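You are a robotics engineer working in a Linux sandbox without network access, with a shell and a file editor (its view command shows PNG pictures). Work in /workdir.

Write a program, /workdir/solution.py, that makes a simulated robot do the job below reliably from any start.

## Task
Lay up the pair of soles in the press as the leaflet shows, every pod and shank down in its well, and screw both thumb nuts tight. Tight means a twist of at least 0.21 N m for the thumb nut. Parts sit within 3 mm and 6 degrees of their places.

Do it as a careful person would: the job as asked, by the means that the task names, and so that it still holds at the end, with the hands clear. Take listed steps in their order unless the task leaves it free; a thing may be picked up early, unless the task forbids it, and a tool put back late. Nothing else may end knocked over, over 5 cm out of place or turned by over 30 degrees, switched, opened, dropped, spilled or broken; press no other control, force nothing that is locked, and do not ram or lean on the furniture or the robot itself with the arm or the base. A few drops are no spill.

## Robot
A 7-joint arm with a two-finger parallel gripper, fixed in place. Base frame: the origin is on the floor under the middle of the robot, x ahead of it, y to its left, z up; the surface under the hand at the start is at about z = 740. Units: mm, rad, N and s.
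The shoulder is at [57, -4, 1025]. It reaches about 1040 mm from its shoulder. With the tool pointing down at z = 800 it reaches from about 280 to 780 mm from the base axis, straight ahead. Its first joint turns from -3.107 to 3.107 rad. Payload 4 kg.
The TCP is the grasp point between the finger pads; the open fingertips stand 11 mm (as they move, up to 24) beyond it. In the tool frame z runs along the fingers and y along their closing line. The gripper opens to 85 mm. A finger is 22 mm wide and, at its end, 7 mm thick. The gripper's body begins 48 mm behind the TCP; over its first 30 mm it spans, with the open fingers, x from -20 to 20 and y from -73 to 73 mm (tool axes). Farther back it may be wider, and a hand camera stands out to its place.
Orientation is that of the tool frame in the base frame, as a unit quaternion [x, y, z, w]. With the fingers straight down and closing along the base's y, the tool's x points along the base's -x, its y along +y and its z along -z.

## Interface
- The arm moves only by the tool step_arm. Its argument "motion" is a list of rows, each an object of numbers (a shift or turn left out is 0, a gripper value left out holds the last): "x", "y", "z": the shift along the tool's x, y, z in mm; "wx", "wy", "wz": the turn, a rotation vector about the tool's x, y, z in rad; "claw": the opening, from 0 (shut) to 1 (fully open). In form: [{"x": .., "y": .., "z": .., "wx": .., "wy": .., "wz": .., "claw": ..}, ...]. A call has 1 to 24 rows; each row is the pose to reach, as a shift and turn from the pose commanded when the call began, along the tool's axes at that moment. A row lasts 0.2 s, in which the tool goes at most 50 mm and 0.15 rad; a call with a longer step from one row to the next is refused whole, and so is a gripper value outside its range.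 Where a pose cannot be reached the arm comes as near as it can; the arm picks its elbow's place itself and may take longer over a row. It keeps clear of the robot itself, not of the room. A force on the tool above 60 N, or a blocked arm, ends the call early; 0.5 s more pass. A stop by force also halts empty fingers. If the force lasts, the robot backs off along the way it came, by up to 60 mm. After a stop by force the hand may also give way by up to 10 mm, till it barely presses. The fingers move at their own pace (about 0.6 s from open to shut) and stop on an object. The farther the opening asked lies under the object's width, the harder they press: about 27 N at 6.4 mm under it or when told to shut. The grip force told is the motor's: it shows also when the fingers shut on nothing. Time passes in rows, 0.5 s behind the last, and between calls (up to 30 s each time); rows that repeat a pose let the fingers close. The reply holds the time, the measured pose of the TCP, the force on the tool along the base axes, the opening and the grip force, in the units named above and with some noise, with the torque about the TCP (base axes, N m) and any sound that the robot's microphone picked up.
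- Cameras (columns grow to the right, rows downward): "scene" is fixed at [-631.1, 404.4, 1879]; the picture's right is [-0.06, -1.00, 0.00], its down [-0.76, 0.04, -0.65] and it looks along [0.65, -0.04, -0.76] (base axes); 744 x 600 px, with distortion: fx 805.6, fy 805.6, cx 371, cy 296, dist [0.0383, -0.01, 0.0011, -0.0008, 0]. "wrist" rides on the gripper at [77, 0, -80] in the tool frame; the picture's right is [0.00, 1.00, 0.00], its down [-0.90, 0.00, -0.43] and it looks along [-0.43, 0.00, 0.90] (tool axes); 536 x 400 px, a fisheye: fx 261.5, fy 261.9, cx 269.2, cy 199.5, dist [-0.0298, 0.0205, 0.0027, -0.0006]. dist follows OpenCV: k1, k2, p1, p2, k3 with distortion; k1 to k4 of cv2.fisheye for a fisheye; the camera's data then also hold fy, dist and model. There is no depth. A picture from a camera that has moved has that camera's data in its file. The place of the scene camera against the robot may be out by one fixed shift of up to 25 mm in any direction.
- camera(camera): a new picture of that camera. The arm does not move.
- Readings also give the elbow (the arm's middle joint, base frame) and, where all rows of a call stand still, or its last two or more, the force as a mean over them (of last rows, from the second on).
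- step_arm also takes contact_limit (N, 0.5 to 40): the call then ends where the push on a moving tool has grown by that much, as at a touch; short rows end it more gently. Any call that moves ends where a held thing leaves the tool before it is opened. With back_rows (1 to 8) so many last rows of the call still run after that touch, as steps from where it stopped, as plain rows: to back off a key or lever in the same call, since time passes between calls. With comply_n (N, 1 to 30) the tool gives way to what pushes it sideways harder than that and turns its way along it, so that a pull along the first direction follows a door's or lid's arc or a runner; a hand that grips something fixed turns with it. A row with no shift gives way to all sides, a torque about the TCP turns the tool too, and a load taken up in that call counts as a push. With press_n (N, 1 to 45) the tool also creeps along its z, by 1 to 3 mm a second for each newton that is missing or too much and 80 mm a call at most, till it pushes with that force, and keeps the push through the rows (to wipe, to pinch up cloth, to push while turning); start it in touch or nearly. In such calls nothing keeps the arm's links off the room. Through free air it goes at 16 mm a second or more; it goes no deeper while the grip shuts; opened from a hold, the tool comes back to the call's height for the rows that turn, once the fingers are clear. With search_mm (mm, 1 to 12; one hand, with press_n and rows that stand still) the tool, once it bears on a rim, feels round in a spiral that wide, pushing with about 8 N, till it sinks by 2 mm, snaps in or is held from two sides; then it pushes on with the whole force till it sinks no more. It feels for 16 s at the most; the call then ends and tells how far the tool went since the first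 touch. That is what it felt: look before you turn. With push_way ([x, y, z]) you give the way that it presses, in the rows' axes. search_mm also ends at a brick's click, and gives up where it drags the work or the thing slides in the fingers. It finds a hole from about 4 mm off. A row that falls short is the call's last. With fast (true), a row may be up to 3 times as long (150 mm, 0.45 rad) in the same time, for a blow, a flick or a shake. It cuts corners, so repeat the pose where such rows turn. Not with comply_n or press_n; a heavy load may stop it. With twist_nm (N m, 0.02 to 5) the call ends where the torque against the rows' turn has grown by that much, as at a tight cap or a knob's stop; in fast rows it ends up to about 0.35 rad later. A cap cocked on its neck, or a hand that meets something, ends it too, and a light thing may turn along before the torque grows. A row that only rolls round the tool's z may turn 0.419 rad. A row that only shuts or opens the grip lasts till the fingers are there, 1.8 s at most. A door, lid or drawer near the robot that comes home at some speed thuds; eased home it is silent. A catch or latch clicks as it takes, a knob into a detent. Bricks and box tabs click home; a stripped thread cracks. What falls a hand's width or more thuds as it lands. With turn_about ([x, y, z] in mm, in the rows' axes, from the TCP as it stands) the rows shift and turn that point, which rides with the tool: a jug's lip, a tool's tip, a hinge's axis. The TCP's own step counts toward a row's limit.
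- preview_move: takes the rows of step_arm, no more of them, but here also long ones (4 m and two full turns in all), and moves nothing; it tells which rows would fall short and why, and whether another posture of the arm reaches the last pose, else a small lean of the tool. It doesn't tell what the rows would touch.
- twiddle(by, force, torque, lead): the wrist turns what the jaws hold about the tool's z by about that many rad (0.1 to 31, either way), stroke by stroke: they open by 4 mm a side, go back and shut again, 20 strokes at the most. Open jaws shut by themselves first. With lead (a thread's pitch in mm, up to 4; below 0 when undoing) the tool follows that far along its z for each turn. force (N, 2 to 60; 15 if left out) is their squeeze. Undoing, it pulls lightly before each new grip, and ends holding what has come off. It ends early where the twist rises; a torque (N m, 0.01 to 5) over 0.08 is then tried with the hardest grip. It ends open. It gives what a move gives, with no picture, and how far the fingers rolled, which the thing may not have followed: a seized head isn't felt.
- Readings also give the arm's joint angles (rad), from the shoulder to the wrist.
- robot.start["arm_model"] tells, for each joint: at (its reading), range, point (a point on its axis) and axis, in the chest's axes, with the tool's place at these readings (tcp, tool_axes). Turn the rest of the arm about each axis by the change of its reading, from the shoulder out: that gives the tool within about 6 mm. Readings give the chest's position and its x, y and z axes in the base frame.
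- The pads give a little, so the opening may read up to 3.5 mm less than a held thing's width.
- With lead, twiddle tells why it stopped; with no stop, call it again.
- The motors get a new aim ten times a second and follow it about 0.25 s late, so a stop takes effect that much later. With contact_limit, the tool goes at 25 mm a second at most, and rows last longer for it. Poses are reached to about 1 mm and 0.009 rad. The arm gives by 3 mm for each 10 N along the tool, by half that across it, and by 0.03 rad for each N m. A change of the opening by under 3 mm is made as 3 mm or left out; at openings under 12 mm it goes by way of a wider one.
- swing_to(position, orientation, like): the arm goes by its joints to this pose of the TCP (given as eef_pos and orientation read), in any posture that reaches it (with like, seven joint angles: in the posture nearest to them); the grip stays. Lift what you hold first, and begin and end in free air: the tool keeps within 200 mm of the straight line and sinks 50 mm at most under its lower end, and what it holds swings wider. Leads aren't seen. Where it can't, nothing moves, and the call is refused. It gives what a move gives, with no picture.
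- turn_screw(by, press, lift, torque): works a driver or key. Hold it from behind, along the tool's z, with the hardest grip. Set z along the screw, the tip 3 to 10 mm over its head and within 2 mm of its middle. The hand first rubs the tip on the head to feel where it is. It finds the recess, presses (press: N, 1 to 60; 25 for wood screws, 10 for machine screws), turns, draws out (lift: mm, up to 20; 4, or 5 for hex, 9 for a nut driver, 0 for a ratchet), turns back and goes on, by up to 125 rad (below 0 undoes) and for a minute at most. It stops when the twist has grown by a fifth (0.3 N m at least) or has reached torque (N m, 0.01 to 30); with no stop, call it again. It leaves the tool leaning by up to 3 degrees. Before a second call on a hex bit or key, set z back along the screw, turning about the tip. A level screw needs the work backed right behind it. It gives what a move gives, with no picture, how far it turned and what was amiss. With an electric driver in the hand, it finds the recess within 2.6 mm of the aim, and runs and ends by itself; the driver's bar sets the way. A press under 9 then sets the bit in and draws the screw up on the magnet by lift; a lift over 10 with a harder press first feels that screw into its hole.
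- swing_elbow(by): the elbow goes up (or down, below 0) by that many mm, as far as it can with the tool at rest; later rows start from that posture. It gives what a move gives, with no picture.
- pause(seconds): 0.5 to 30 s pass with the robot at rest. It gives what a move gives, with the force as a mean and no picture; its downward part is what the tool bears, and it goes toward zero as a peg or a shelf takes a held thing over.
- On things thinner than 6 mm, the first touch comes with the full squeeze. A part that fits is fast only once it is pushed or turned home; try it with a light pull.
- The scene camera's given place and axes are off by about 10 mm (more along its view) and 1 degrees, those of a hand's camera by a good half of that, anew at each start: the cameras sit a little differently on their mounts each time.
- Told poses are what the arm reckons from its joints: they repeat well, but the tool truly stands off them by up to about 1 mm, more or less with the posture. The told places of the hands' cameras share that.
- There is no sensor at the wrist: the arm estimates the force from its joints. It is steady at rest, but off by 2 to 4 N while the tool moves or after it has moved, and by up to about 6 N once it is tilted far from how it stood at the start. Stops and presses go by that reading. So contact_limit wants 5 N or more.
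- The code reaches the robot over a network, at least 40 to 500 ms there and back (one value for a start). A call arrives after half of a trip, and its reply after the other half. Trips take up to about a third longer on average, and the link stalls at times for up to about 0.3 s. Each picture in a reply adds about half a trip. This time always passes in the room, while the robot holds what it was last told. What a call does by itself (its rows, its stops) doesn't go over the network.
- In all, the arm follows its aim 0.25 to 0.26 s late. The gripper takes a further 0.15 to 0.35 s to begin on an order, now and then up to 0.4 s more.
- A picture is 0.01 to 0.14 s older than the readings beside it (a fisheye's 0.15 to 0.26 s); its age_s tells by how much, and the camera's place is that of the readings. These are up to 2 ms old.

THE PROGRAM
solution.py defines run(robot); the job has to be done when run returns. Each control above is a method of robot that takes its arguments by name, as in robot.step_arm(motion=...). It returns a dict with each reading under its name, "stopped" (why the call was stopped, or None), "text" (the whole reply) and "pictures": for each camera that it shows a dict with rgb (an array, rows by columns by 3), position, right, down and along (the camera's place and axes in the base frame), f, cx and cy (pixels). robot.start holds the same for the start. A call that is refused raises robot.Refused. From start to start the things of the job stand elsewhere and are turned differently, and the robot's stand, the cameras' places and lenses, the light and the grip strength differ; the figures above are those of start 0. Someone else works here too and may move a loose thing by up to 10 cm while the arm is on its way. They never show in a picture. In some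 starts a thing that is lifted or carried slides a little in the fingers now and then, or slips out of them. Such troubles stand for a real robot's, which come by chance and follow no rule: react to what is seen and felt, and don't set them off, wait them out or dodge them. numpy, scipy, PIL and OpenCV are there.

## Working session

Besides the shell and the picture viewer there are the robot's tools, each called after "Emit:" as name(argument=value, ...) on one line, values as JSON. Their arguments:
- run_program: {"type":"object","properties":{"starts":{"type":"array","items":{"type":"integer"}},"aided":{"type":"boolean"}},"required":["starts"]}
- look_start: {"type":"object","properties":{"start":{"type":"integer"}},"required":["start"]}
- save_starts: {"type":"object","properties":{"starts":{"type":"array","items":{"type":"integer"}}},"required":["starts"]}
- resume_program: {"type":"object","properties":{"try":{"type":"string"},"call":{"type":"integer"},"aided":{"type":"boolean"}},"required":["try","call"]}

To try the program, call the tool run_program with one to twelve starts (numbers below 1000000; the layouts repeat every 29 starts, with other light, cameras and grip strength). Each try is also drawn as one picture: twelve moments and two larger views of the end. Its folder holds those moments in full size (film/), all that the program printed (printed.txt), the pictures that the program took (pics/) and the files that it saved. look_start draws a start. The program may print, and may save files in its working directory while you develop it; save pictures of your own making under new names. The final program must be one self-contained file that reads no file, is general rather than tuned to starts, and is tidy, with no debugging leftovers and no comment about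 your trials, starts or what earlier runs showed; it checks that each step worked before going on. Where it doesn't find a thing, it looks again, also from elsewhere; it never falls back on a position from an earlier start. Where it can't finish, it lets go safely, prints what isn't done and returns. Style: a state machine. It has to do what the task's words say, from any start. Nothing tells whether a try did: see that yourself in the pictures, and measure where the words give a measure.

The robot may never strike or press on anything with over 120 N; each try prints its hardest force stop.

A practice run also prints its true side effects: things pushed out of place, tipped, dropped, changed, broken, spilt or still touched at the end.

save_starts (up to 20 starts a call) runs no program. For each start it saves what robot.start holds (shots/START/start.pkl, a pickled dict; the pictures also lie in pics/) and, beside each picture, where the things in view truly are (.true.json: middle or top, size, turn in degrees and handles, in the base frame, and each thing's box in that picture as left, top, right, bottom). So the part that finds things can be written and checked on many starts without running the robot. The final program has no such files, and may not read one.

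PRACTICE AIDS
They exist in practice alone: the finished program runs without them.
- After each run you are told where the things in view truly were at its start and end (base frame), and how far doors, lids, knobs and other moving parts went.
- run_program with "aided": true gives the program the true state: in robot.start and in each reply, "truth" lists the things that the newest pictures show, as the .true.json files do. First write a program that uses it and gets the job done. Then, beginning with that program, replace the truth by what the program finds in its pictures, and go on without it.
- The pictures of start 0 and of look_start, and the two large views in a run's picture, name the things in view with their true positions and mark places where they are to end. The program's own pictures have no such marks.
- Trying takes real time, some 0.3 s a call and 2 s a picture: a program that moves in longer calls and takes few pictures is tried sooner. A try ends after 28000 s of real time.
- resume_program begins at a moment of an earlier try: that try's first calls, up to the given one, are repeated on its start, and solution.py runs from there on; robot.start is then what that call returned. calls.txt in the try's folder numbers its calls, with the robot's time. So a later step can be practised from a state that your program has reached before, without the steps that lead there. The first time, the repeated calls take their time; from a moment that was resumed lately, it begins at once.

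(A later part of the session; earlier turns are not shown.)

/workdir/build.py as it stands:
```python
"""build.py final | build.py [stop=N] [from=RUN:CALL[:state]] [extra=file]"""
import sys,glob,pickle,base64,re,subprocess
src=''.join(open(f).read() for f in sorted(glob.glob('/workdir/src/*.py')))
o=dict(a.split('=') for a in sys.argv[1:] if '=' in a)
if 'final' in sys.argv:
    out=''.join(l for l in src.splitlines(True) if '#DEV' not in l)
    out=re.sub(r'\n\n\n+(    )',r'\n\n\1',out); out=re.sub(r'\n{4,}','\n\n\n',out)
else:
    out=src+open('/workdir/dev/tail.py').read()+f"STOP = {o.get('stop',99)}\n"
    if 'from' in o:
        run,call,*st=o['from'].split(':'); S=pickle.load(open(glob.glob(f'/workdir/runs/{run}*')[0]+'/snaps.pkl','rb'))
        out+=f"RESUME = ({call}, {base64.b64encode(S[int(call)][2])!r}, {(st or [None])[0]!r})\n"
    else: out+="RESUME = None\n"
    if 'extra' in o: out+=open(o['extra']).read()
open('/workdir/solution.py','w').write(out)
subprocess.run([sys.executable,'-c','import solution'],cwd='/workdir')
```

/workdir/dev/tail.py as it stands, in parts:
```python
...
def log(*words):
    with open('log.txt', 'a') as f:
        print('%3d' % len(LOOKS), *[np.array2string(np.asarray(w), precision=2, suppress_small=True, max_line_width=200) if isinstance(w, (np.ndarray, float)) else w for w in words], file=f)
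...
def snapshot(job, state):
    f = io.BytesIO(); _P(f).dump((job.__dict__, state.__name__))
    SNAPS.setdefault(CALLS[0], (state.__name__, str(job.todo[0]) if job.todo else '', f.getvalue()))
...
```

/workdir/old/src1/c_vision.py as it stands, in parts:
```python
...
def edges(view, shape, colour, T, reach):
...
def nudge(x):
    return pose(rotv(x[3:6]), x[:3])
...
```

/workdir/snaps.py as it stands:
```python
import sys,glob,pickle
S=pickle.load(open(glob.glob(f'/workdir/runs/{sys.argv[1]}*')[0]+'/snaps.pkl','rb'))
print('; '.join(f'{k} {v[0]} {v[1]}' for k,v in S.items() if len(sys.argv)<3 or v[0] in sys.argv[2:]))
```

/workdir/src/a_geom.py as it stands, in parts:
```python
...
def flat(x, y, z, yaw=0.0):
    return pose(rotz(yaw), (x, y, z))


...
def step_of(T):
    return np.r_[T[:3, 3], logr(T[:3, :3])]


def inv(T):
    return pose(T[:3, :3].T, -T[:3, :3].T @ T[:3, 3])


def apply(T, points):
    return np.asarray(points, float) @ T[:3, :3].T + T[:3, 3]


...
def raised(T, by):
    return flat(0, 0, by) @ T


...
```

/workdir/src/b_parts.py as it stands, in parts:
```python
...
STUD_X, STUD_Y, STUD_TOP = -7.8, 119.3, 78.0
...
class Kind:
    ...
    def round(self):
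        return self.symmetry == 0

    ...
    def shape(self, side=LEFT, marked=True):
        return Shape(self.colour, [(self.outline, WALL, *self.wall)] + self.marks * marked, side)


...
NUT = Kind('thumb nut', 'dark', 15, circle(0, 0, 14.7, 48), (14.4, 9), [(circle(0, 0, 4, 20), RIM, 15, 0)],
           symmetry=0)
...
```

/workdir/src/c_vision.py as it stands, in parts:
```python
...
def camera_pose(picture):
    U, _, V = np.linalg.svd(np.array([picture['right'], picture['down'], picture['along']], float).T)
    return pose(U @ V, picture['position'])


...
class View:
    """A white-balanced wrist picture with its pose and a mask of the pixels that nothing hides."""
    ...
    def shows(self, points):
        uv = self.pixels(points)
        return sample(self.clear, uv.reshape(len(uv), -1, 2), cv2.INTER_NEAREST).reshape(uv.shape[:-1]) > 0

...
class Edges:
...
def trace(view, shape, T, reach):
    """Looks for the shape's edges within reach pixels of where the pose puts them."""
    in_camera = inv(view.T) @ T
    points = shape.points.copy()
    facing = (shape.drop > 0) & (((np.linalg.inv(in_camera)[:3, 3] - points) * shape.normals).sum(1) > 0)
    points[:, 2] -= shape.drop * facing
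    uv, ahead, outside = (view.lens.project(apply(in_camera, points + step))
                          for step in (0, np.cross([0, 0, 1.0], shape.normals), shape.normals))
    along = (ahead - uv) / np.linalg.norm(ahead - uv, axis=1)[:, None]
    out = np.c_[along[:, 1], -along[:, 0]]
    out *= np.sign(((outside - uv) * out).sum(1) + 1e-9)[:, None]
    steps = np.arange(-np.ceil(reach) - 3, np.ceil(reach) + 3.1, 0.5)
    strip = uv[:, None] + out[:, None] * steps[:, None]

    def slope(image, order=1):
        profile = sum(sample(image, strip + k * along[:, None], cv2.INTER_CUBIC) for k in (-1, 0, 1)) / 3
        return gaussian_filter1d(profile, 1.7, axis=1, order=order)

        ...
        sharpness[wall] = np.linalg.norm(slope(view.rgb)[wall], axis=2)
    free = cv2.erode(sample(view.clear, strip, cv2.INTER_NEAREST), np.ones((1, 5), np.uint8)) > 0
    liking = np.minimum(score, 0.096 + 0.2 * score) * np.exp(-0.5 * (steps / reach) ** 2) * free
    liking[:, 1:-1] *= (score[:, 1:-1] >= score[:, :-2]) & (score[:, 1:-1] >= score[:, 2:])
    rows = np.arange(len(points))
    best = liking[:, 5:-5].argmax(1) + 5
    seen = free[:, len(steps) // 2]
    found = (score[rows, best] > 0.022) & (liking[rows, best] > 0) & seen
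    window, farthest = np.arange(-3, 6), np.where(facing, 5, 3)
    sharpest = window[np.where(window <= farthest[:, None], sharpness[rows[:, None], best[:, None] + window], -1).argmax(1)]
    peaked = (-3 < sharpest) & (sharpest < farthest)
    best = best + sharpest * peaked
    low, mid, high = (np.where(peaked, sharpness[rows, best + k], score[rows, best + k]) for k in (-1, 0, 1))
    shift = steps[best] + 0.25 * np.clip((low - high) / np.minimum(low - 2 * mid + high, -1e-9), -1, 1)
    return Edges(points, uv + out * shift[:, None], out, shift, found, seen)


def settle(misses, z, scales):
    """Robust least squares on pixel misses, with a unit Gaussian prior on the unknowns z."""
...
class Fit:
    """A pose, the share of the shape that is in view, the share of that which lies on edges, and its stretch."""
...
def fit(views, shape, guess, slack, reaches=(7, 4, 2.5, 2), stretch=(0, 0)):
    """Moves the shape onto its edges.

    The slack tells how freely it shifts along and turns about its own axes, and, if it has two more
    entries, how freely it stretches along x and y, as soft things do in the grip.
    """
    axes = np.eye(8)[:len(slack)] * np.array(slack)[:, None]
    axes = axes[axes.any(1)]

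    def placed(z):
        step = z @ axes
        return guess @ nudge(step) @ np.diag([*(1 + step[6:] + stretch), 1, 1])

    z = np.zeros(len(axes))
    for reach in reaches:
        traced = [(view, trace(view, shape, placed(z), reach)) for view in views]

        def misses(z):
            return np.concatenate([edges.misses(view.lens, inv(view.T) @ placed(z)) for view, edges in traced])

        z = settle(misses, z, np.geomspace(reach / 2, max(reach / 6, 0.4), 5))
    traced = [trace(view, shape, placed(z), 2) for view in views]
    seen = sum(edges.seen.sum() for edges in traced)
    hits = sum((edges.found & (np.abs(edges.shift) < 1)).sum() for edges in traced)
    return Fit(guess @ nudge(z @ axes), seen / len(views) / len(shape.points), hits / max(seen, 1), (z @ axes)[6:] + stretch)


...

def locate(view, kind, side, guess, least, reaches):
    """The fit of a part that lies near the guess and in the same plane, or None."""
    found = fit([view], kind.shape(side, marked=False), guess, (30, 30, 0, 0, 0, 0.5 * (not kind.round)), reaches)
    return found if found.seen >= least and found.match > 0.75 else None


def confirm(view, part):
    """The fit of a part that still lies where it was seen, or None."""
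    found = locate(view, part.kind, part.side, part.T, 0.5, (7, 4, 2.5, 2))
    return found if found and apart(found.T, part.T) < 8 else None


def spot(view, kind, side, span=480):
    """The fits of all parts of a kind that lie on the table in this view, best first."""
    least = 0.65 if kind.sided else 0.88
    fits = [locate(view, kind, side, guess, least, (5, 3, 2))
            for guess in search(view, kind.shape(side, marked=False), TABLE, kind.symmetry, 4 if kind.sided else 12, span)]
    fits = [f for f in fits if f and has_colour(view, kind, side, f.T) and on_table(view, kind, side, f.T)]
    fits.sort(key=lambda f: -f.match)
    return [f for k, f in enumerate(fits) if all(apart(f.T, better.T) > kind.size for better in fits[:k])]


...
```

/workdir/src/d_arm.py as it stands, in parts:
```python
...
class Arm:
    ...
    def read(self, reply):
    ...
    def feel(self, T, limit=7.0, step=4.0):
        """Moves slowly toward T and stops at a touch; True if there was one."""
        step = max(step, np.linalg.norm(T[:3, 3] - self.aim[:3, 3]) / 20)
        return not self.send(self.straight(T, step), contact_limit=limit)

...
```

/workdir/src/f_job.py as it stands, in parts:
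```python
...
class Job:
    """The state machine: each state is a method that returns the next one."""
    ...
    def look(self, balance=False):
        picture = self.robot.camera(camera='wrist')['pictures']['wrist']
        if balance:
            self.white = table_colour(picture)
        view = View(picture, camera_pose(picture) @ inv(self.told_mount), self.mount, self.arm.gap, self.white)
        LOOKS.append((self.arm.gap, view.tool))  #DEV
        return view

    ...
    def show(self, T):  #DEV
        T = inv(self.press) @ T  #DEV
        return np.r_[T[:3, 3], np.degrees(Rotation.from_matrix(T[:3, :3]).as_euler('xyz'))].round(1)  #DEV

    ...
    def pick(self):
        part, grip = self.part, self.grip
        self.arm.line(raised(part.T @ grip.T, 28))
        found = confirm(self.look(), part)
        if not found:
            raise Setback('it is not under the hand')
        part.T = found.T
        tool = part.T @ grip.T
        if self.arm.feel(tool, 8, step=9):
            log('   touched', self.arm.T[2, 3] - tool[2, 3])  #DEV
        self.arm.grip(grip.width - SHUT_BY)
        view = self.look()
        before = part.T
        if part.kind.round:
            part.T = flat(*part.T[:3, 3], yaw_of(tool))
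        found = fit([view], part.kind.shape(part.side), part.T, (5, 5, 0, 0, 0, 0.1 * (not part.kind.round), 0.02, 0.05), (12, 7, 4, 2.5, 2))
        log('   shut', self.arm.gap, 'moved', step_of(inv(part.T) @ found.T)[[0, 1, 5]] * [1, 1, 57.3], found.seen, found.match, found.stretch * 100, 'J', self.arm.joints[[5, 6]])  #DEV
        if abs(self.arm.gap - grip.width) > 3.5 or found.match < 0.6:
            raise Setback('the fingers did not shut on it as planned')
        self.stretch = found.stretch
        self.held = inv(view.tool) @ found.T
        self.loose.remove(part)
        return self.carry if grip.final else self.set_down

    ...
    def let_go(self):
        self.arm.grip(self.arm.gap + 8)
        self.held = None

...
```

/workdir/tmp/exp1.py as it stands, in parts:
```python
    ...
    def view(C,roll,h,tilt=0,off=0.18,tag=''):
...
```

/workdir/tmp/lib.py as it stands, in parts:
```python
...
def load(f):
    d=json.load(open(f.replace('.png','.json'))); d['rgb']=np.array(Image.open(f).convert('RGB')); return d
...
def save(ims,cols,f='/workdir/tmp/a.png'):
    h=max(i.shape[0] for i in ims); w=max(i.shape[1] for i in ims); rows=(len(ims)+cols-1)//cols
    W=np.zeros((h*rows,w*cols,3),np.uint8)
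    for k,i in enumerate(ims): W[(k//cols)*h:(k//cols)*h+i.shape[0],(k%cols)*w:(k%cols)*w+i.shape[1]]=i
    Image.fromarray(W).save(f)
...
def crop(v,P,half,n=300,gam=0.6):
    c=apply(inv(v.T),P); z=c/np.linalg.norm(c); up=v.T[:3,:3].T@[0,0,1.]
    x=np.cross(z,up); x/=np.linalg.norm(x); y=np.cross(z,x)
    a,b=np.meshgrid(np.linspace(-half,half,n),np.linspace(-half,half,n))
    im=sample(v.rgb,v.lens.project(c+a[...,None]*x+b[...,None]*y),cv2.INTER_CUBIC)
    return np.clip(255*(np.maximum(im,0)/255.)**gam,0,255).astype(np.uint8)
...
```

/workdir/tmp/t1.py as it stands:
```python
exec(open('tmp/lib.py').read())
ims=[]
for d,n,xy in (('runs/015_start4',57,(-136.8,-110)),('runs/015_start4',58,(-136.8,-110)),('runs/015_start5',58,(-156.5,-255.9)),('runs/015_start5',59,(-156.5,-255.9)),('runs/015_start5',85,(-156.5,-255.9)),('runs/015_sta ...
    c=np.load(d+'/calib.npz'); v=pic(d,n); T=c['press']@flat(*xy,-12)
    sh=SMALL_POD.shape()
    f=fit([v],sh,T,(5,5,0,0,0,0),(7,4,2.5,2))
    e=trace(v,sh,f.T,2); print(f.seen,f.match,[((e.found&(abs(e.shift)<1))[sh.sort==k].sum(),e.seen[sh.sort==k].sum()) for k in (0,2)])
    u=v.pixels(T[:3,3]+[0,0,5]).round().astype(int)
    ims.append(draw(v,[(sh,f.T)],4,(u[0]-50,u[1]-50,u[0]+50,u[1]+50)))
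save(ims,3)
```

View /workdir/tmp/a.png

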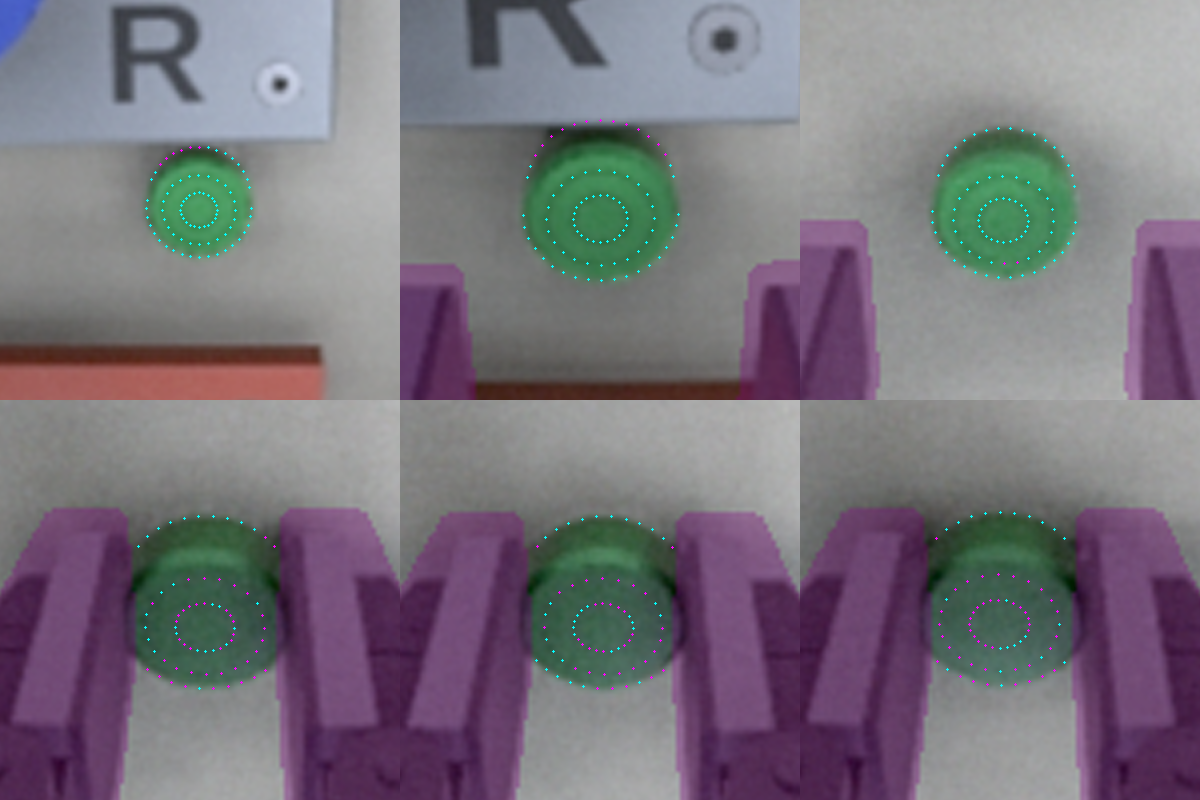

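```bash
cd /workdir; python - <<'E'
s=open('src/c_vision.py').read()
s=s.replace("""    window, farthest = np.arange(-3, 6), np.where(facing, 5, 3)
""","""    window, farthest = np.arange(-3, 6), np.where(wall & (slope(view.light)[rows, best + 2] > 0.03), 5, 3)
""")
s=s.replace("""    facing = (shape.drop > 0) & (((np.linalg.inv(in_camera)[:3, 3] - points) * shape.normals).sum(1) > 0)
    points[:, 2] -= shape.drop * facing
""","""    points[:, 2] -= shape.drop * (((np.linalg.inv(in_camera)[:3, 3] - points) * shape.normals).sum(1) > 0)
""")
s=s.replace("""    seen = sum(edges.seen.sum() for edges in traced)
    hits = sum((edges.found & (np.abs(edges.shift) < 1)).sum() for edges in traced)
    return Fit(guess @ nudge(z @ axes), seen / len(views) / len(shape.points), hits / max(seen, 1), (z @ axes)[6:] + stretch)
""","""    seen = np.array([edges.seen for edges in traced])
    hits = np.array([edges.found & (np.abs(edges.shift) < 1) for edges in traced])
    outline = shape.sort == shape.sort[0]
    match = max(hits.sum() / max(seen.sum(), 1), hits[:, outline].sum() / max(seen[:, outline].sum(), 1))
    return Fit(guess @ nudge(z @ axes), seen.mean(), match, (z @ axes)[6:] + stretch)
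""")
s=s.replace('''def locate(view, kind, side, guess, least, reaches):
    """The fit of a part that lies near the guess and in the same plane, or None."""
    found = fit([view], kind.shape(side, marked=False), guess, (30, 30, 0, 0, 0, 0.5 * (not kind.round)), reaches)
    return found if found.seen >= least and found.match > 0.75 else None
''','''def locate(view, kind, side, guess, near=False):
    """The fit of a part that lies close to the guess and in the same plane, or None."""
    slack = (30, 30, 0, 0, 0, 0.5 * (not kind.round))
    found = fit([view], kind.shape(side, marked=near), guess, slack, (7, 4, 2.5, 2) if near else (5, 3, 2))
    least = 0.5 if near else 0.65 if kind.sided else 0.88
    return found if found.seen >= least and found.match > 0.75 - 0.05 * near else None
''')
s=s.replace("found = locate(view, part.kind, part.side, part.T, 0.5, (7, 4, 2.5, 2))","found = locate(view, part.kind, part.side, part.T, near=True)")
s=s.replace("""    least = 0.65 if kind.sided else 0.88
    fits = [locate(view, kind, side, guess, least, (5, 3, 2))
""","""    fits = [locate(view, kind, side, guess)
""")
open('src/c_vision.py','w').write(s)
s=open('src/f_job.py').read()
s=s.replace("found.match < 0.6:","found.match < 0.4:")
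open('src/f_job.py','w').write(s)
E
python tmp/t1.py; python tmp/t2.py | head -3; python snaps.py 015_start5 seek | cut -c1-500
```

```text
1.0 0.9285714285714286 [(np.int64(30), np.int64(36)), (np.int64(48), np.int64(48))]
1.0 0.8452380952380952 [(np.int64(23), np.int64(36)), (np.int64(48), np.int64(48))]
1.0 1.0 [(np.int64(36), np.int64(36)), (np.int64(46), np.int64(48))]
0.8333333333333334 0.8636363636363636 [(np.int64(19), np.int64(22)), (np.int64(16), np.int64(48))]
0.8452380952380952 0.8695652173913043 [(np.int64(20), np.int64(23)), (np.int64(19), np.int64(48))]
0.8452380952380952 0.8260869565217391 [(np.int64(19), np.int64(23)), (np.int64(10), np.int64(48))]
green small pod 64 match pct [0.556 0.711 0.949 1.   ] fail 4 err [1.132 2.199 3.841]
red ball pod 30 match pct [0.944 0.985 1.    1.   ] fail 0 err [0.84  2.314 3.327]
yellow heel pod 20 match pct [0.833 0.86  0.944 0.972] fail 0 err [1.137 2.652 3.015]
25 seek outsole (left); 39 seek outsole (right); 53 seek midsole (left); 68 seek midsole (right); 83 seek shank (left); 95 seek shank (left); 113 seek shank (right); 132 seek yellow heel pod (left); 149 seek yellow heel pod (right); 167 seek green small pod (left); 178 seek green small pod (left); 189 seek green small pod (left); 202 seek green small pod (left); 213 seek green small pod (left); 224 seek green small pod (left); 237 seek green small pod (left); 248 seek green small pod (left)
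```

View /workdir/tmp/a.png

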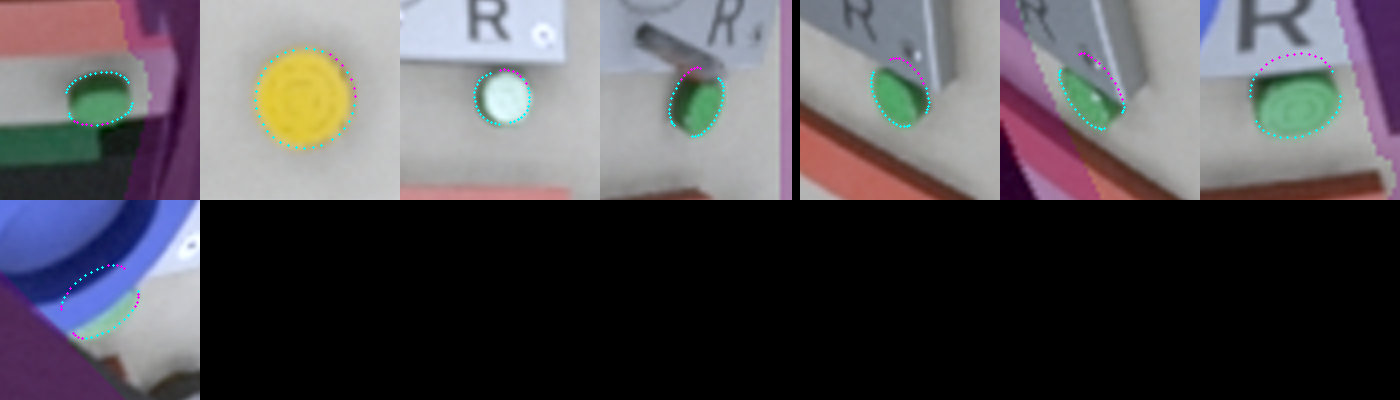

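```bash
cd /workdir; python build.py
```

```text
(no output)
```

Emit:
run_program(starts=[4,5])

```text
start 4: the program ran to its end; ended at 648 s after 340 calls; force stops 0; side effects: sole bar is still touched; picture: runs/016_start4/film.png
truly, at the start (base frame, mm): left outsole middle [498.0, 346.0, 744.0], turned -87.0 degrees; left midsole middle [616.0, -203.0, 748.0], turned -74.0 degrees; left press board middle [598.0, 634.0, 752.0], turned 68.0 degrees; yellow heel pod middle [383.0, 656.0, 745.0], turned -171.0 degrees; red ball pod middle [429.0, 590.0, 745.0], turned 19.0 degrees; green small pod middle [321.0, 145.0, 745.0], turned -93.0 degrees; green small pod middle [345.0, 349.0, 745.0], turned -87.0 degrees; white arch shank middle [367.0, 494.0, 745.0], turned -3.0 degrees; right outsole middle [556.0, -69.0, 744.0], turned -89.0 degrees; right midsole middle [504.0, 482.0, 748.0], turned -96.0 degrees; right press board middle [516.0, -397.0, 752.0], turned 136.0 degrees; yellow heel pod middle [342.0, -108.0, 745.0], turned -79.0 degrees; red ball pod middle [349.0, -314.0, 745.0], turned 73.0 degrees; green small pod middle [416.0, 36.0, 745.0], turned -73.0 degrees; green small pod middle [409.0, -253.0, 745.0], turned -89.0 degrees; white arch shank middle [392.0, -181.0, 745.0], turned -63.0 degrees
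truly, at the end (base frame, mm): left outsole middle [555.0, 199.0, 756.0], turned -91.0 degrees; left midsole middle [555.0, 199.0, 768.0], turned -90.0 degrees; left press board middle [555.0, 201.0, 789.0], turned -90.0 degrees; right outsole middle [554.0, 90.0, 756.0], turned -89.0 degrees; right midsole middle [554.0, 89.0, 768.0], turned -90.0 degrees; right press board middle [554.0, 89.0, 789.0], turned -90.0 degrees; red clamp bar middle [547.0, 144.0, 807.0], turned -90.0 degrees; thumb nut middle [317.0, 535.0, 747.0], turned -94.0 degrees; thumb nut middle [354.0, -25.0, 747.0], turned -16.0 degrees; leaflet middle [830.0, 118.0, 873.0], turned -92.0 degrees

start 5: the program crashed; ended at 285 s after 141 calls; force stops 0; side effects: none; picture: runs/016_start5/film.png
truly, at the start (base frame, mm): left outsole middle [546.0, 363.0, 744.0], turned -90.0 degrees; left midsole middle [556.0, -179.0, 748.0], turned -90.0 degrees; left press board middle [641.0, 642.0, 752.0], turned -1.0 degrees; yellow heel pod middle [373.0, 326.0, 745.0], turned 96.0 degrees; red ball pod middle [490.0, 536.0, 745.0], turned 0.0 degrees; green small pod middle [321.0, 519.0, 745.0], turned -79.0 degrees; green small pod middle [389.0, 691.0, 745.0], turned -137.0 degrees; white arch shank middle [443.0, 595.0, 745.0], turned -21.0 degrees; right outsole middle [562.0, -64.0, 744.0], turned -88.0 degrees; right midsole middle [587.0, 462.0, 748.0], turned -89.0 degrees; right press board middle [680.0, -286.0, 752.0], turned -84.0 degrees; yellow heel pod middle [363.0, -275.0, 745.0], turned 35.0 degrees; red ball pod middle [505.0, -365.0, 745.0], turned -132.0 degrees; green small pod middle [398.0, -111.0, 745.0], turned -151.0 degrees; green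 small pod middle [388.0, -389.0, 745.0], turned 138.0 degrees; white arch shank middle [364.0, -158.0, 745.0], turned 79.0 degrees
truly, at the end (base frame, mm): left outsole middle [554.0, 200.0, 756.0], turned -90.0 degrees; left midsole middle [555.0, 200.0, 768.0], turned -90.0 degrees; left press board middle [641.0, 642.0, 752.0], turned -1.0 degrees; yellow heel pod middle [373.0, 326.0, 745.0], turned 96.0 degrees; red ball pod middle [490.0, 536.0, 745.0], turned 0.0 degrees; green small pod middle [321.0, 519.0, 745.0], turned -79.0 degrees; green small pod middle [389.0, 691.0, 745.0], turned -137.0 degrees; white arch shank middle [543.0, 206.0, 772.0], turned -91.0 degrees; right outsole middle [554.0, 89.0, 756.0], turned -90.0 degrees; right midsole middle [554.0, 89.0, 768.0], turned -90.0 degrees; right press board middle [680.0, -286.0, 752.0], turned -84.0 degrees; yellow heel pod middle [363.0, -275.0, 745.0], turned 35.0 degrees; red ball pod middle [505.0, -365.0, 745.0], turned -132.0 degrees; green small pod middle [398.0, -111.0, 745.0], turned -151.0 degrees; green small pod middle [388.0, -389.0, 745.0], turned 138.0 degrees; white arch shank middle [541.0, 83.0, 772.0], turned 90.0 degrees
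Traceback (most recent call last):
  File "solution.py", line 1273, in run
    return Job(robot).work()
           ~~~~~~~~~~~~~~~^^
  File "solution.py", line 935, in work
    state = state()
  File "solution.py", line 1065, in seek
    self.part = part = min(parts, key=lambda part: apart(part.T, self.press @ step.place) + 2000 * part.missed)
                       ~~~^^^^^^^^^^^^^^^^^^^^^^^^^^^^^^^^^^^^^^^^^^^^^^^^^^^^^^^^^^^^^^^^^^^^^^^^^^^^^^^^^^^^^
ValueError: min() iterable argument is empty
```

```bash
cd /workdir; grep -E "search|!!" runs/016_start*/log.txt | cut -c1-600; echo; sed -n '/small pod (left/,$p' runs/016_start4/log.txt | grep -E "==|seat|tamp|lies|in hand|stage" | cut -c1-120; echo; sed -n '/press board (left/,$p' runs/016_start5/log.txt | cut -c1-200
```

```text
runs/016_start4/log.txt: 95 !! setback in seek not there
runs/016_start5/log.txt: 24 !! setback in pick it is not under the hand
runs/016_start5/log.txt: 48    search [ 1.73  2.06  6.05 -0.13  0.81 -0.34]  -0.81, 5.86]
runs/016_start5/log.txt: 48 !! setback in tamp the arm fell short

 56 == green small pod (left) [-136.6 -111.3  -12.     0.     0.     0.2] r 359.31
 56    stage with [-0.1 -0.   0. ] 20.7
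 60    in hand [ 0.17 -0.11 -0.02] [-0. -0. -0.] 0.85 0.87
 60 == green small pod (left) [-231.4   -1.2  -12.     0.     0.     0.2] r 300.53
 64    in hand [ 0.14 -0.13  0.04] [ 0.01 -0.14  0.  ] 0.83 0.95
 64    seat 7.02 [ 0.22 -0.08  7.02 -0.28 -0.05 -0.02] [ 0.7 -1.2 -0.7]
 64    tamp 0.66
 65    lies [-0.75 -0.65  0.  ] 1. 0.71
 65 == green small pod (right) [-129.7 -171.4  -12.     0.     0.     0.2] r 365.26
 69    in hand [ 0.05 -0.11 -0.03] [-0.   -0.83 -0.  ] 0.83 1.
 69    seat 7.34 [-0.11 -0.61  7.34  0.1   0.06  0.18] [0.6 0.2 2.4]
 69    tamp 0.56
 70    lies [-0.52 -1.01  0.  ] 1. 0.69
 70 == green small pod (left) [-209.   202.   -12.     0.     0.     0.2] r 450.75
 74    in hand [0.14 0.08 0.05] [ 0.01 -0.11  0.  ] 0.83 0.73
 74    seat 7.02 [ 0.2   0.36  7.02  0.12  0.11 -0.12] [-1.1  1.   0.8]
 74    tamp 0.56
 75    lies [ 0.3 -0.4  0. ] 1. 0.74
 75 == green small pod (right) [-143.9 -399.8  -12.     0.     0.     0.2] r 431.97
 79    in hand [-0.01  0.49 -0.01] [-0.01 -0.55  0.  ] 0.85 0.61
 79    seat 7.07 [ 0.11 -0.2   7.07 -0.26  0.09 -0.  ] [-1.4 -0.6  1.5]
 79    tamp 0.56
 80    lies [ 0.52 -0.59  0.  ] 1. 0.74
 80 == red ball pod (left) [-127.3  443.9  -12.     0.     0.     0.2] r 695.53
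 84    in hand [ 0.21 -0.    0.04] [ 0.01 -0.53 -0.  ] 0.87 0.8
 84    seat 7.17 [-0.27  0.27  7.17  0.26 -0.   -0.09] [ 0.4 -1.3  0.7]
 84    tamp 0.06
 85    lies [0.52 0.38 0.  ] 1. 0.76
 85 == red ball pod (right) [-202.8 -460.7  -12.     0.     0.     0.2] r 428.02
 89    in hand [0.04 0.02 0.04] [-0.02 -0.38 -0.  ] 0.86 0.85
 89    seat 7.63 [ 0.31 -0.11  7.63 -0.04 -0.34  0.1 ] [0.1 0.3 0.6]
 89    tamp 0.06
 90    lies [ 0.36 -0.41  0.  ] 1. 0.77
 90 == press board (left) [ 41.6 489.  -12.    0.    0.  158.2] r 831.6
 90    stage with [0.33 0.52 0.  ] 68.
 94    in hand [ 0.06 -0.04 -0.07] [ 0.01  0.02 -0.06] 0.79 0.96
 94 == press board (left) [-55.8 379.4 -12.    0.    0.  158.3] r 685.
 96 == press board (left) [-63.9 386.5 -12.    0.    0.   77. ] r 685.39
100    in hand [0.26 0.05 0.1 ] [-0.02  0.   -0.27] 0.61 0.84
100    seat -0.3 [ 0.63  0.91 -0.3   0.43 -0.13 -0.12] [-0.2  1.5  1.6]
101    lies [ 1.49  0.48 -0.  ] 0.94 0.88
101 == press board (right) [ -37.  -543.3  -12.     0.     0.  -133.6] r 604.99
105    in hand [-0.17  0.14 -0.31] [ 0.01 -0.26  0.13] 0.61 0.96
105    seat -0.66 [ 0.04  0.79 -0.66 -0.21 -0.31 -0.06] [-1.2  1.6  2.1]
106    lies [ 0.6  -0.34  0.01] 0.83 0.86
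106 == bar [-185.4   -1.5  -12.     0.     0.    90. ] r 341.35
110    in hand [ 0.1  -0.02 -0.07] [ 0.   -0.11 -0.04] 0.59 1.
110    seat 0.62 [ 0.13 -0.64  0.62  0.07 -0.03  0.05] [ 0.6  0.6 -1.6]
```

```bash
cd /workdir; grep -vE "goal cost|midsole \[" runs/016_start5/log.txt | cut -c1-420 | sed -n '1,8p;18,60p'; python snaps.py 016_start4 check | tail -c 200
```

```text
  6 press [554.38 145.41 752.  ] 0.08 miss 0.08 told [ 77.09   0.16 -80.04]
  7 leaflet [220.   -8.8 -12.    0.    0.   -1.9]
 12 missing [] 19
 12 == outsole (left) [ -7.4 219.  -12.    0.    0.   -0. ] r 608.01
 15    shut 52.1 moved [ 0.25  0.62 -2.07] 0.68 1. [-0.36 -3.47] J [ 0.74 -1.17]
 16    in hand [ 0.11 -0.01 -0.07] [ 0.    0.02 -0.03] 0.68 0.96
 16    seat -0.61 [ 0.09  0.12 -0.61  0.05  0.2   0.07] [0.7 0.4 0.4]
 17    lies [-0.67  0.05 -0.08] 1. 0.93
 29    in hand [-0.02  0.    0.01] [ 0.05 -0.   -0.01] 0.79 0.96
 29    seat -0.04 [ 0.2   0.39 -0.04 -0.11  0.1   0.15] [ 0.3 -0.9  0.4]
 30    lies [0.07 0.06 0.18] 1. 0.94
 30 == midsole (right) [ 32.5 317.3 -12.    0.    0.    0.7] r 700.96
 33    shut 53.5 moved [-0.55  0.02  2.94] 0.8 1. [-0.09 -0.55] J [ 0.97 -1.06]
 34    in hand [-0.01  0.04 -0.02] [0.03 0.01 0.06] 0.81 0.97
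 34    seat -0.38 [-0.05  0.01 -0.38  0.04  0.02 -0.25] [ 0.  -0.1  0.8]
 35    lies [-0.24  0.45 -0.1 ] 1. 0.96
 35 == shank (left) [-112.   449.7  -12.     0.     0.    69.6] r 706.9
 35    stage with [0.22 0.17 0.  ] 18
 38    shut 18.2 moved [ 0.33 -1.   -0.1 ] 0.69 1. [ 0.23 -0.43] J [ 1.01 -0.1 ]
 38    set down at [-128.8  429.8  -12.     0.     0.    69.3]
 39    in hand [-0.29  0.03 -0.05] [ 0.   -0.71  0.21] 0.69 0.96
 39 == shank (left) [-128.8  429.8  -12.     0.     0.    69.3] r 681.07
 42    shut 18.2 moved [-0.01 -0.45  0.01] 0.7 1. [-0.31 -0.01] J [ 1.28 -0.04]
 43    in hand [ 0.07 -0.01  0.02] [-0.    0.31 -0.02] 0.7 0.92
 43    seat 6.79 [ 0.59 -0.43  6.79 -0.27  0.1   0.04] [ 0.  -0.8 -1.5]
 43    tamp -0.44
 44    lies [ 0.26 -0.25 -0.86] 1. 1.
 44 == shank (right) [-189.8 -302.4  -12.     0.     0.   169.7] r 343.11
 47    shut 18.2 moved [ 0.33 -0.13  0.13] 0.68 0.96 [0.4  0.17] J [ 0.39 -0.17]
 48    in hand [ 0.07 -0.02 -0.01] [ 0.   -0.05 -0.  ] 0.68 0.96
 48    seat 8.46 [-0.29  0.61  8.46 -0.01  0.24 -0.11] [ 0.8  0.2 -1.6]
 48    search [ 1.73  2.06  6.05 -0.13  0.81 -0.34]  -0.81, 5.86]
torque: [0.0, 0.19, -0.05]
finger_gap: 18.2
gripper_force: 21.6
joint angles: [-0.091, 0.754, -0.407, 1.695, 0.403, 0.757, -0.513]
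elbow: [344.1, -32.0, 1332.8]
joints allow a turn about the tool's z of: [3.84, -4.189]
the tool went since the first touch: [-2.5, -1.8, 0.3]
chest position: [0.1, 0.1, 1024.9]
chest axes: [[1.0, 0.0, -0.0001], [0.0, 1.0, -0.0001], [0.0001, 0.0001, 1.0]]
 48    off by [ 7.53  0.55  5.58 -0.01  0.02 -0.  ] .24, -0.04]
finger_gap: 26.1
gripper_force: 0.0
joint angles: [0.37, 0.716, 0.316, 1.695, -0.283, 0.794, -2.489]
elbow: [321.0, 94.8, 1341.1]
joints allow a turn about the tool's z of: [1.222, -6.283]
chest position: [-0.0, 0.1, 1024.9]
chest axes: [[1.0, 0.0, 0.0], [0.0, 1.0, 0.0], [0.0, 0.0, 1.0]]
 48 !! setback in tamp the arm fell short
ck green small pod (left); 244 check green small pod (right); 262 check red ball pod (left); 280 check red ball pod (right); 312 check press board (left); 327 check press board (right); 340 check bar
```

View /workdir/runs/016_start4/film.png

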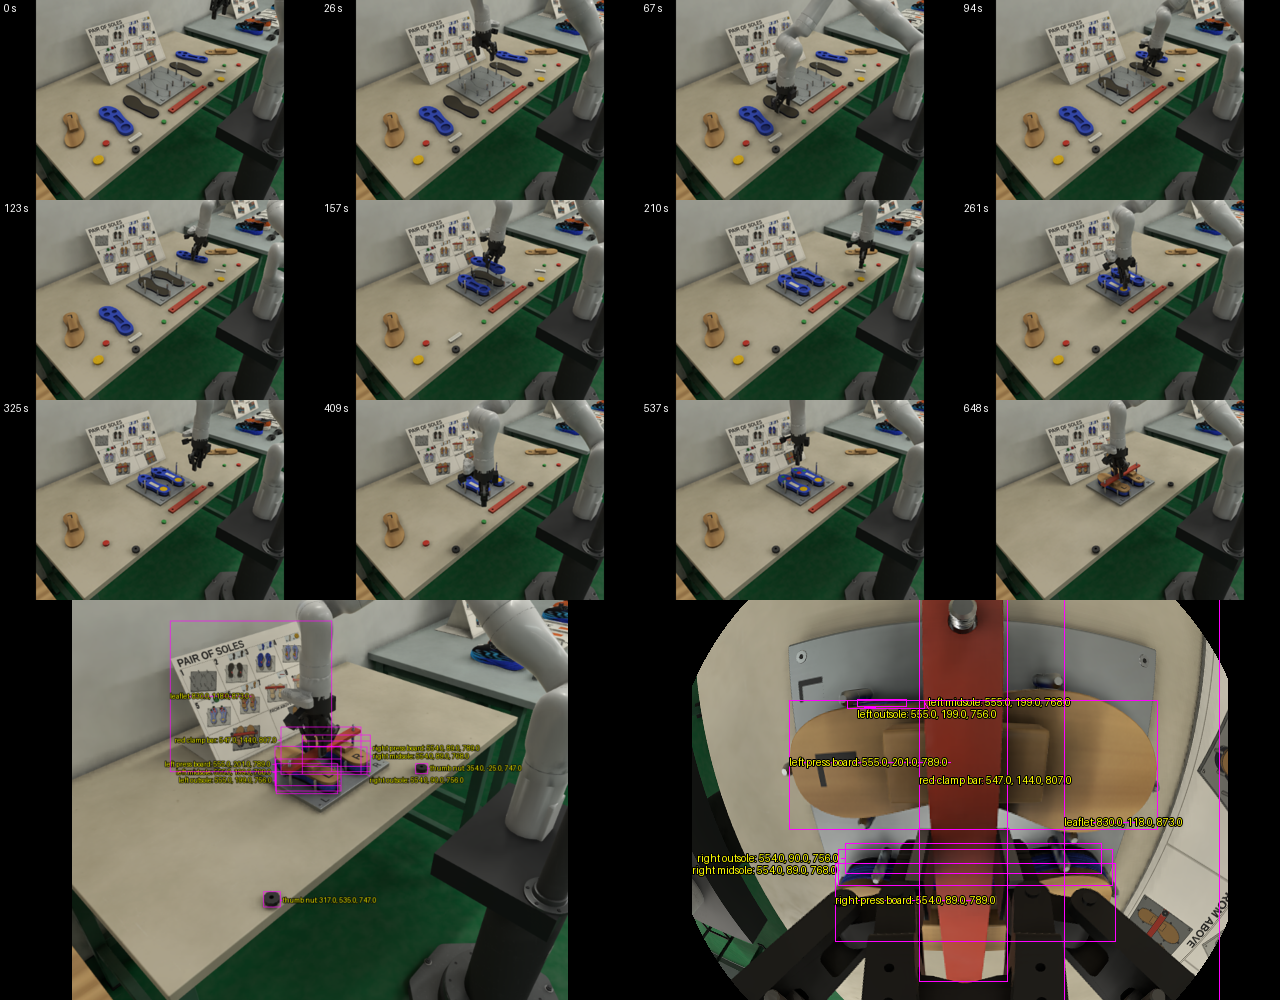

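```bash
cd /workdir; cat > dev/x2.py <<'E'
def _short(t): return ' | '.join(l for l in t.splitlines() if not l.startswith(('chest','elbow','joint angles','orientation','clock')))
def x_go(self):
    self.let_go()
    return self.check
def x_seat(self):
    self.arm.feel(raised(self.goal, -2) @ inv(self.held))
    log('   seat', step_of(inv(self.goal) @ self.arm.T @ self.held) * [1, 1, 1, 57.3, 57.3, 57.3], self.arm.force, self.arm.joints[6])
    self.look()
    snapshot(self, self.check)
    for k in range(3):
        r = self.robot.twiddle(by=6.28, lead=1.25, torque=0.06)
        self.arm.settle(r)
        log(step_of(inv(self.goal) @ self.arm.T @ self.held) * [1, 1, 1, 57.3, 57.3, 57.3], _short(r['text']))
        v = self.look()
        f = fit([v], NUT.shape(), flat(*(self.arm.T @ self.held)[:3, 3]), (1, 1, 4, 0, 0, 0))
        log('   nut', self.show(f.T), f.seen, f.match)
Job.x_go, Job.seat = x_go, x_seat
E
python build.py from=016_start4:340:x_go extra=dev/x2.py
```

```text
(no output)
```

Emit:
resume_program(try="016_start4", call=340)

```text
start 4: the program ran to its end; ended at 701 s after 21 calls; force stops 0; side effects: none; picture: runs/017_start4/film.png
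truly, at the start (base frame, mm): left outsole middle [498.0, 346.0, 744.0], turned -87.0 degrees; left midsole middle [616.0, -203.0, 748.0], turned -74.0 degrees; left press board middle [598.0, 634.0, 752.0], turned 68.0 degrees; yellow heel pod middle [383.0, 656.0, 745.0], turned -171.0 degrees; red ball pod middle [429.0, 590.0, 745.0], turned 19.0 degrees; green small pod middle [321.0, 145.0, 745.0], turned -93.0 degrees; green small pod middle [345.0, 349.0, 745.0], turned -87.0 degrees; white arch shank middle [367.0, 494.0, 745.0], turned -3.0 degrees; right outsole middle [556.0, -69.0, 744.0], turned -89.0 degrees; right midsole middle [504.0, 482.0, 748.0], turned -96.0 degrees; right press board middle [516.0, -397.0, 752.0], turned 136.0 degrees; yellow heel pod middle [342.0, -108.0, 745.0], turned -79.0 degrees; red ball pod middle [349.0, -314.0, 745.0], turned 73.0 degrees; green small pod middle [416.0, 36.0, 745.0], turned -73.0 degrees; green small pod middle [409.0, -253.0, 745.0], turned -89.0 degrees; white arch shank middle [392.0, -181.0, 745.0], turned -63.0 degrees
truly, at the end (base frame, mm): left outsole middle [555.0, 199.0, 756.0], turned -91.0 degrees; left midsole middle [555.0, 199.0, 768.0], turned -90.0 degrees; left press board middle [555.0, 201.0, 789.0], turned -90.0 degrees; right outsole middle [554.0, 90.0, 756.0], turned -89.0 degrees; right midsole middle [554.0, 89.0, 768.0], turned -90.0 degrees; right press board middle [554.0, 89.0, 789.0], turned -90.0 degrees; red clamp bar middle [547.0, 144.0, 807.0], turned -90.0 degrees; thumb nut middle [317.0, 535.0, 747.0], turned -94.0 degrees; thumb nut middle [223.0, 48.0, 53.0], turned 91.0 degrees; leaflet middle [830.0, 118.0, 873.0], turned -92.0 degrees
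```

```bash
cd /workdir; cat runs/017*/log.txt | cut -c1-900
```

```text
  1    lies [-0.5  -0.73  0.09] 1. 0.9
  1 == thumb nut (left) [-198.4 -171.4  -12.     0.     0.     0.2] r 296.74
  4    shut 28.9 moved [-0.22 -1.22  0.  ] 0.78 0.85 [ 0.67 -0.56] J [ 0.33 -0.58]
  4    goal cost 0.01 30.
  5    in hand [-0.01  0.02  0.01] [0.   0.25 0.  ] 0.76 0.94
  5    seat [ 0.73 -0.75 17.64  0.05 -0.02  0.  ] [-0.1 -2.4 -0.8] -0.37
  6    stopped: the grip shut on nothing force [-0.1 -0.8 -2.4] z 857.1
  6 [  0.87   0.49  14.95  -0.22   0.28 -10.57] eef_pos: [548.0, 266.4, 857.1] | contact_force: [-0.1, -0.8, -2.4] | mean force: [-0.16, -0.76, -2.33] | torque: [-0.01, 0.19, -0.07] | finger_gap: 0.0 | gripper_force: 29.2 | heard: thud, thud | fingers rolled: 3.316 | strokes: 2 | stopped: the grip shut on nothing
  7    nut [ -7.4 121.   74.7   0.    0.    0.2] 0.32 0.18
  7    stopped: the jaws are shut, and hold nothing force [-0.1 -0.8 -2.4] z 857.1
  7 [  0.87   0.49  14.95  -0.22   0.28 -10.57] eef_pos: [548.0, 266.4, 857.1] | contact_force: [-0.1, -0.8, -2.4] | mean force: [-0.14, -0.82, -2.38] | torque: [0.01, 0.18, -0.07] | finger_gap: 0.0 | gripper_force: 29.3 | fingers rolled: 0.0 | strokes: 0 | stopped: the jaws are shut, and hold nothing
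  8    nut [ -7.4 120.9  74.6   0.    0.    0.2] 0.32 0.18
  8    stopped: the jaws are shut, and hold nothing force [-0.1 -0.8 -2.4] z 857.1
  8 [  0.87   0.49  14.95  -0.22   0.28 -10.57] eef_pos: [548.0, 266.4, 857.1] | contact_force: [-0.1, -0.8, -2.4] | mean force: [-0.1, -0.82, -2.38] | torque: [0.01, 0.18, -0.07] | finger_gap: 0.0 | gripper_force: 29.3 | fingers rolled: 0.0 | strokes: 0 | stopped: the jaws are shut, and hold nothing
  9    nut [ -7.4 121.   74.7   0.    0.    0.2] 0.32 0.18
```

```bash
cd /workdir; cat runs/017*/calls.txt | tail -12; cat > tmp/t1.py <<'E'
exec(open('tmp/lib.py').read())
d='runs/017_start4'; fs=sorted(glob.glob(d+'/pics/*wrist.png')); print(len(fs))
c=np.load(d+'/calib.npz'); L=pickle.load(open(d+'/looks.pkl','rb'))
fs=fs[-len(L):]
ims=[]
for n in (5,6,7):
    p=load(fs[n-1]); v=View(p,camera_pose(p)@inv(c['told']),c['mount'],L[n-1][0],c['white'])
    ims.append(crop(v,apply(c['press'],[STUD_X,STUD_Y,78]),40,420))
save(ims,3)
E
python tmp/t1.py
```

```text
350 663.5 s camera
351 668.7 s step_arm
352 669.0 s camera
353 670.9 s step_arm
354 672.6 s step_arm
355 672.9 s camera
356 695.1 s twiddle
357 695.4 s camera
358 697.7 s twiddle
359 698.0 s camera
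360 700.3 s twiddle
361 700.6 s camera
9
```

View /workdir/tmp/a.png

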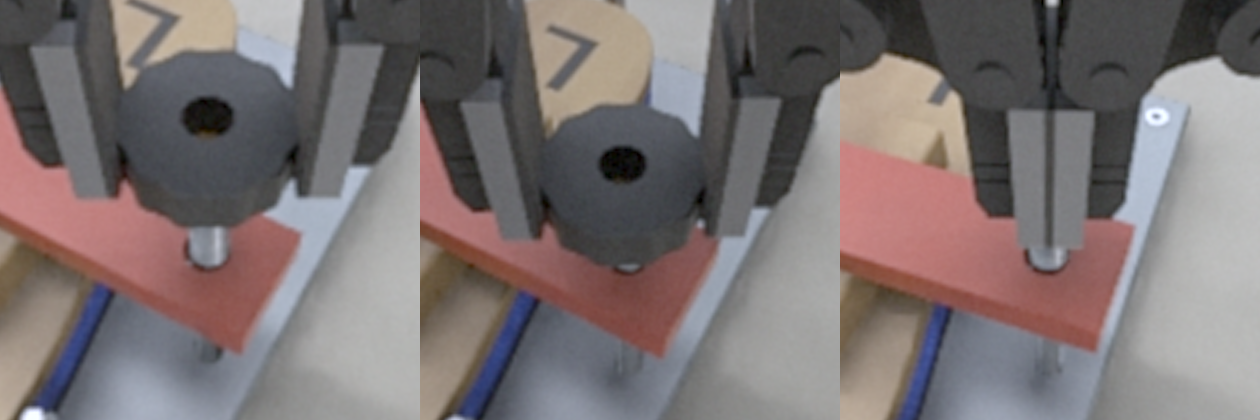

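```bash
cd /workdir; cat >> tmp/lib.py <<'E'
def pic(d,n):
    c=np.load(d+'/calib.npz'); L=pickle.load(open(d+'/looks.pkl','rb'))
    p=load(sorted(glob.glob(d+'/pics/*wrist.png'))[-len(L):][n-1])
    return View(p,camera_pose(p)@inv(c['told']),c['mount'],L[n-1][0],c['white'])
E
sed -i 's/^    return View(p,camera_pose(p)@inv(c\[.told.\]),c\[.mount.\],L\[n-1\]\[0\],c\[.white.\])def pic/&/' tmp/lib.py
python - <<'E'
s=open('/workdir/tmp/lib.py').read()
s=s.replace("c['white'])def pic","c['white'])\ndef pic")
open('/workdir/tmp/lib.py','w').write(s)
E
cat > tmp/t1.py <<'E'
exec(open('tmp/lib.py').read())
d='runs/016_start4'; c=np.load(d+'/calib.npz'); best=[]
for n in range(1,111):
    L=pickle.load(open(d+'/looks.pkl','rb'))
    for side in (1,-1):
        P=apply(c['press'],[STUD_X,side*STUD_Y,72]); cam=L[n-1][1]@c['mount']; w=P-cam[:3,3]
        best.append((np.linalg.norm(w),n,side))
ims=[]
for r,n,side in sorted(best):
    v=pic(d,n); P=apply(c['press'],[STUD_X,side*STUD_Y,72])
    if v.shows(np.array([P,P+[0,0,10]])).all():
        print(round(r),n,side); ims.append(crop(v,P,14,300))
        if len(ims)==4: break
save(ims,4)
E
python tmp/t1.py; python snaps.py 017
```

```text
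77 46 1
106 64 1
114 21 -1
115 31 -1
340 x_go bar; 341 check bar; 343 seek thumb nut (left); 345 pick thumb nut (left); 350 carry thumb nut (left); 351 align thumb nut (left); 353 x_seat thumb nut (left); 355 check thumb nut (left)
```

View /workdir/tmp/a.png

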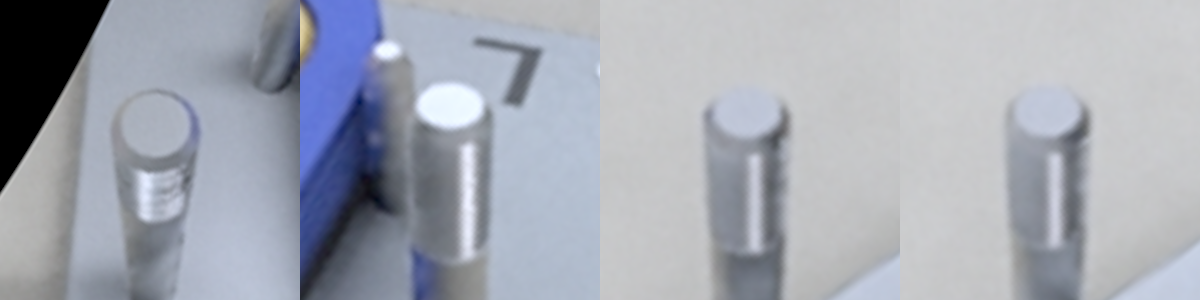

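```bash
cd /workdir; cat > dev/x2.py <<'E'
def _short(t): return ' | '.join(l for l in t.splitlines() if not l.startswith(('chest','elbow','joint angles','orientation','clock','eef_pos','contact_f')))
def rep(self, what):
    log(what, step_of(inv(self.goal) @ self.arm.T @ self.held) * [1, 1, 1, 57.3, 57.3, 57.3], self.arm.force, _short(self.arm.text))
def x_go(self):
    a = self.arm
    r = self.robot.step_arm(motion=[{}, {}], press_n=8, search_mm=2.5); a.settle(r); rep(self, 'search')
    self.look()
    r = self.robot.step_arm(motion=[{'wz': -0.3 * k} for k in range(1, 8)], press_n=6); a.settle(r); rep(self, 'back')
    r = self.robot.step_arm(motion=[{'wz': 0.3 * k} for k in range(1, 15)], press_n=6, twist_nm=0.15); a.settle(r); rep(self, 'on')
    self.look()
    r = self.robot.step_arm(motion=[{'z': -1.0 * k} for k in range(1, 7)], contact_limit=6); a.settle(r); rep(self, 'pull')
    self.look()
Job.x_go = x_go
E
python build.py from=017:355:x_go extra=dev/x2.py
```

```text
(no output)
```

Emit:
resume_program(try="017_start4", call=355)

```text
start 4: the program ran to its end; ended at 687 s after 7 calls; force stops 0; side effects: sole nut right is still touched; picture: runs/018_start4/film.png
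truly, at the start (base frame, mm): left outsole middle [498.0, 346.0, 744.0], turned -87.0 degrees; left midsole middle [616.0, -203.0, 748.0], turned -74.0 degrees; left press board middle [598.0, 634.0, 752.0], turned 68.0 degrees; yellow heel pod middle [383.0, 656.0, 745.0], turned -171.0 degrees; red ball pod middle [429.0, 590.0, 745.0], turned 19.0 degrees; green small pod middle [321.0, 145.0, 745.0], turned -93.0 degrees; green small pod middle [345.0, 349.0, 745.0], turned -87.0 degrees; white arch shank middle [367.0, 494.0, 745.0], turned -3.0 degrees; right outsole middle [556.0, -69.0, 744.0], turned -89.0 degrees; right midsole middle [504.0, 482.0, 748.0], turned -96.0 degrees; right press board middle [516.0, -397.0, 752.0], turned 136.0 degrees; yellow heel pod middle [342.0, -108.0, 745.0], turned -79.0 degrees; red ball pod middle [349.0, -314.0, 745.0], turned 73.0 degrees; green small pod middle [416.0, 36.0, 745.0], turned -73.0 degrees; green small pod middle [409.0, -253.0, 745.0], turned -89.0 degrees; white arch shank middle [392.0, -181.0, 745.0], turned -63.0 degrees
truly, at the end (base frame, mm): left outsole middle [555.0, 199.0, 756.0], turned -91.0 degrees; left midsole middle [555.0, 199.0, 768.0], turned -90.0 degrees; left press board middle [555.0, 201.0, 789.0], turned -90.0 degrees; right outsole middle [554.0, 90.0, 756.0], turned -89.0 degrees; right midsole middle [554.0, 89.0, 768.0], turned -90.0 degrees; right press board middle [554.0, 89.0, 789.0], turned -90.0 degrees; red clamp bar middle [547.0, 144.0, 807.0], turned -90.0 degrees; thumb nut middle [317.0, 535.0, 747.0], turned -94.0 degrees; thumb nut middle [546.0, 264.0, 827.0], turned 11.0 degrees; leaflet middle [830.0, 118.0, 873.0], turned -92.0 degrees
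```

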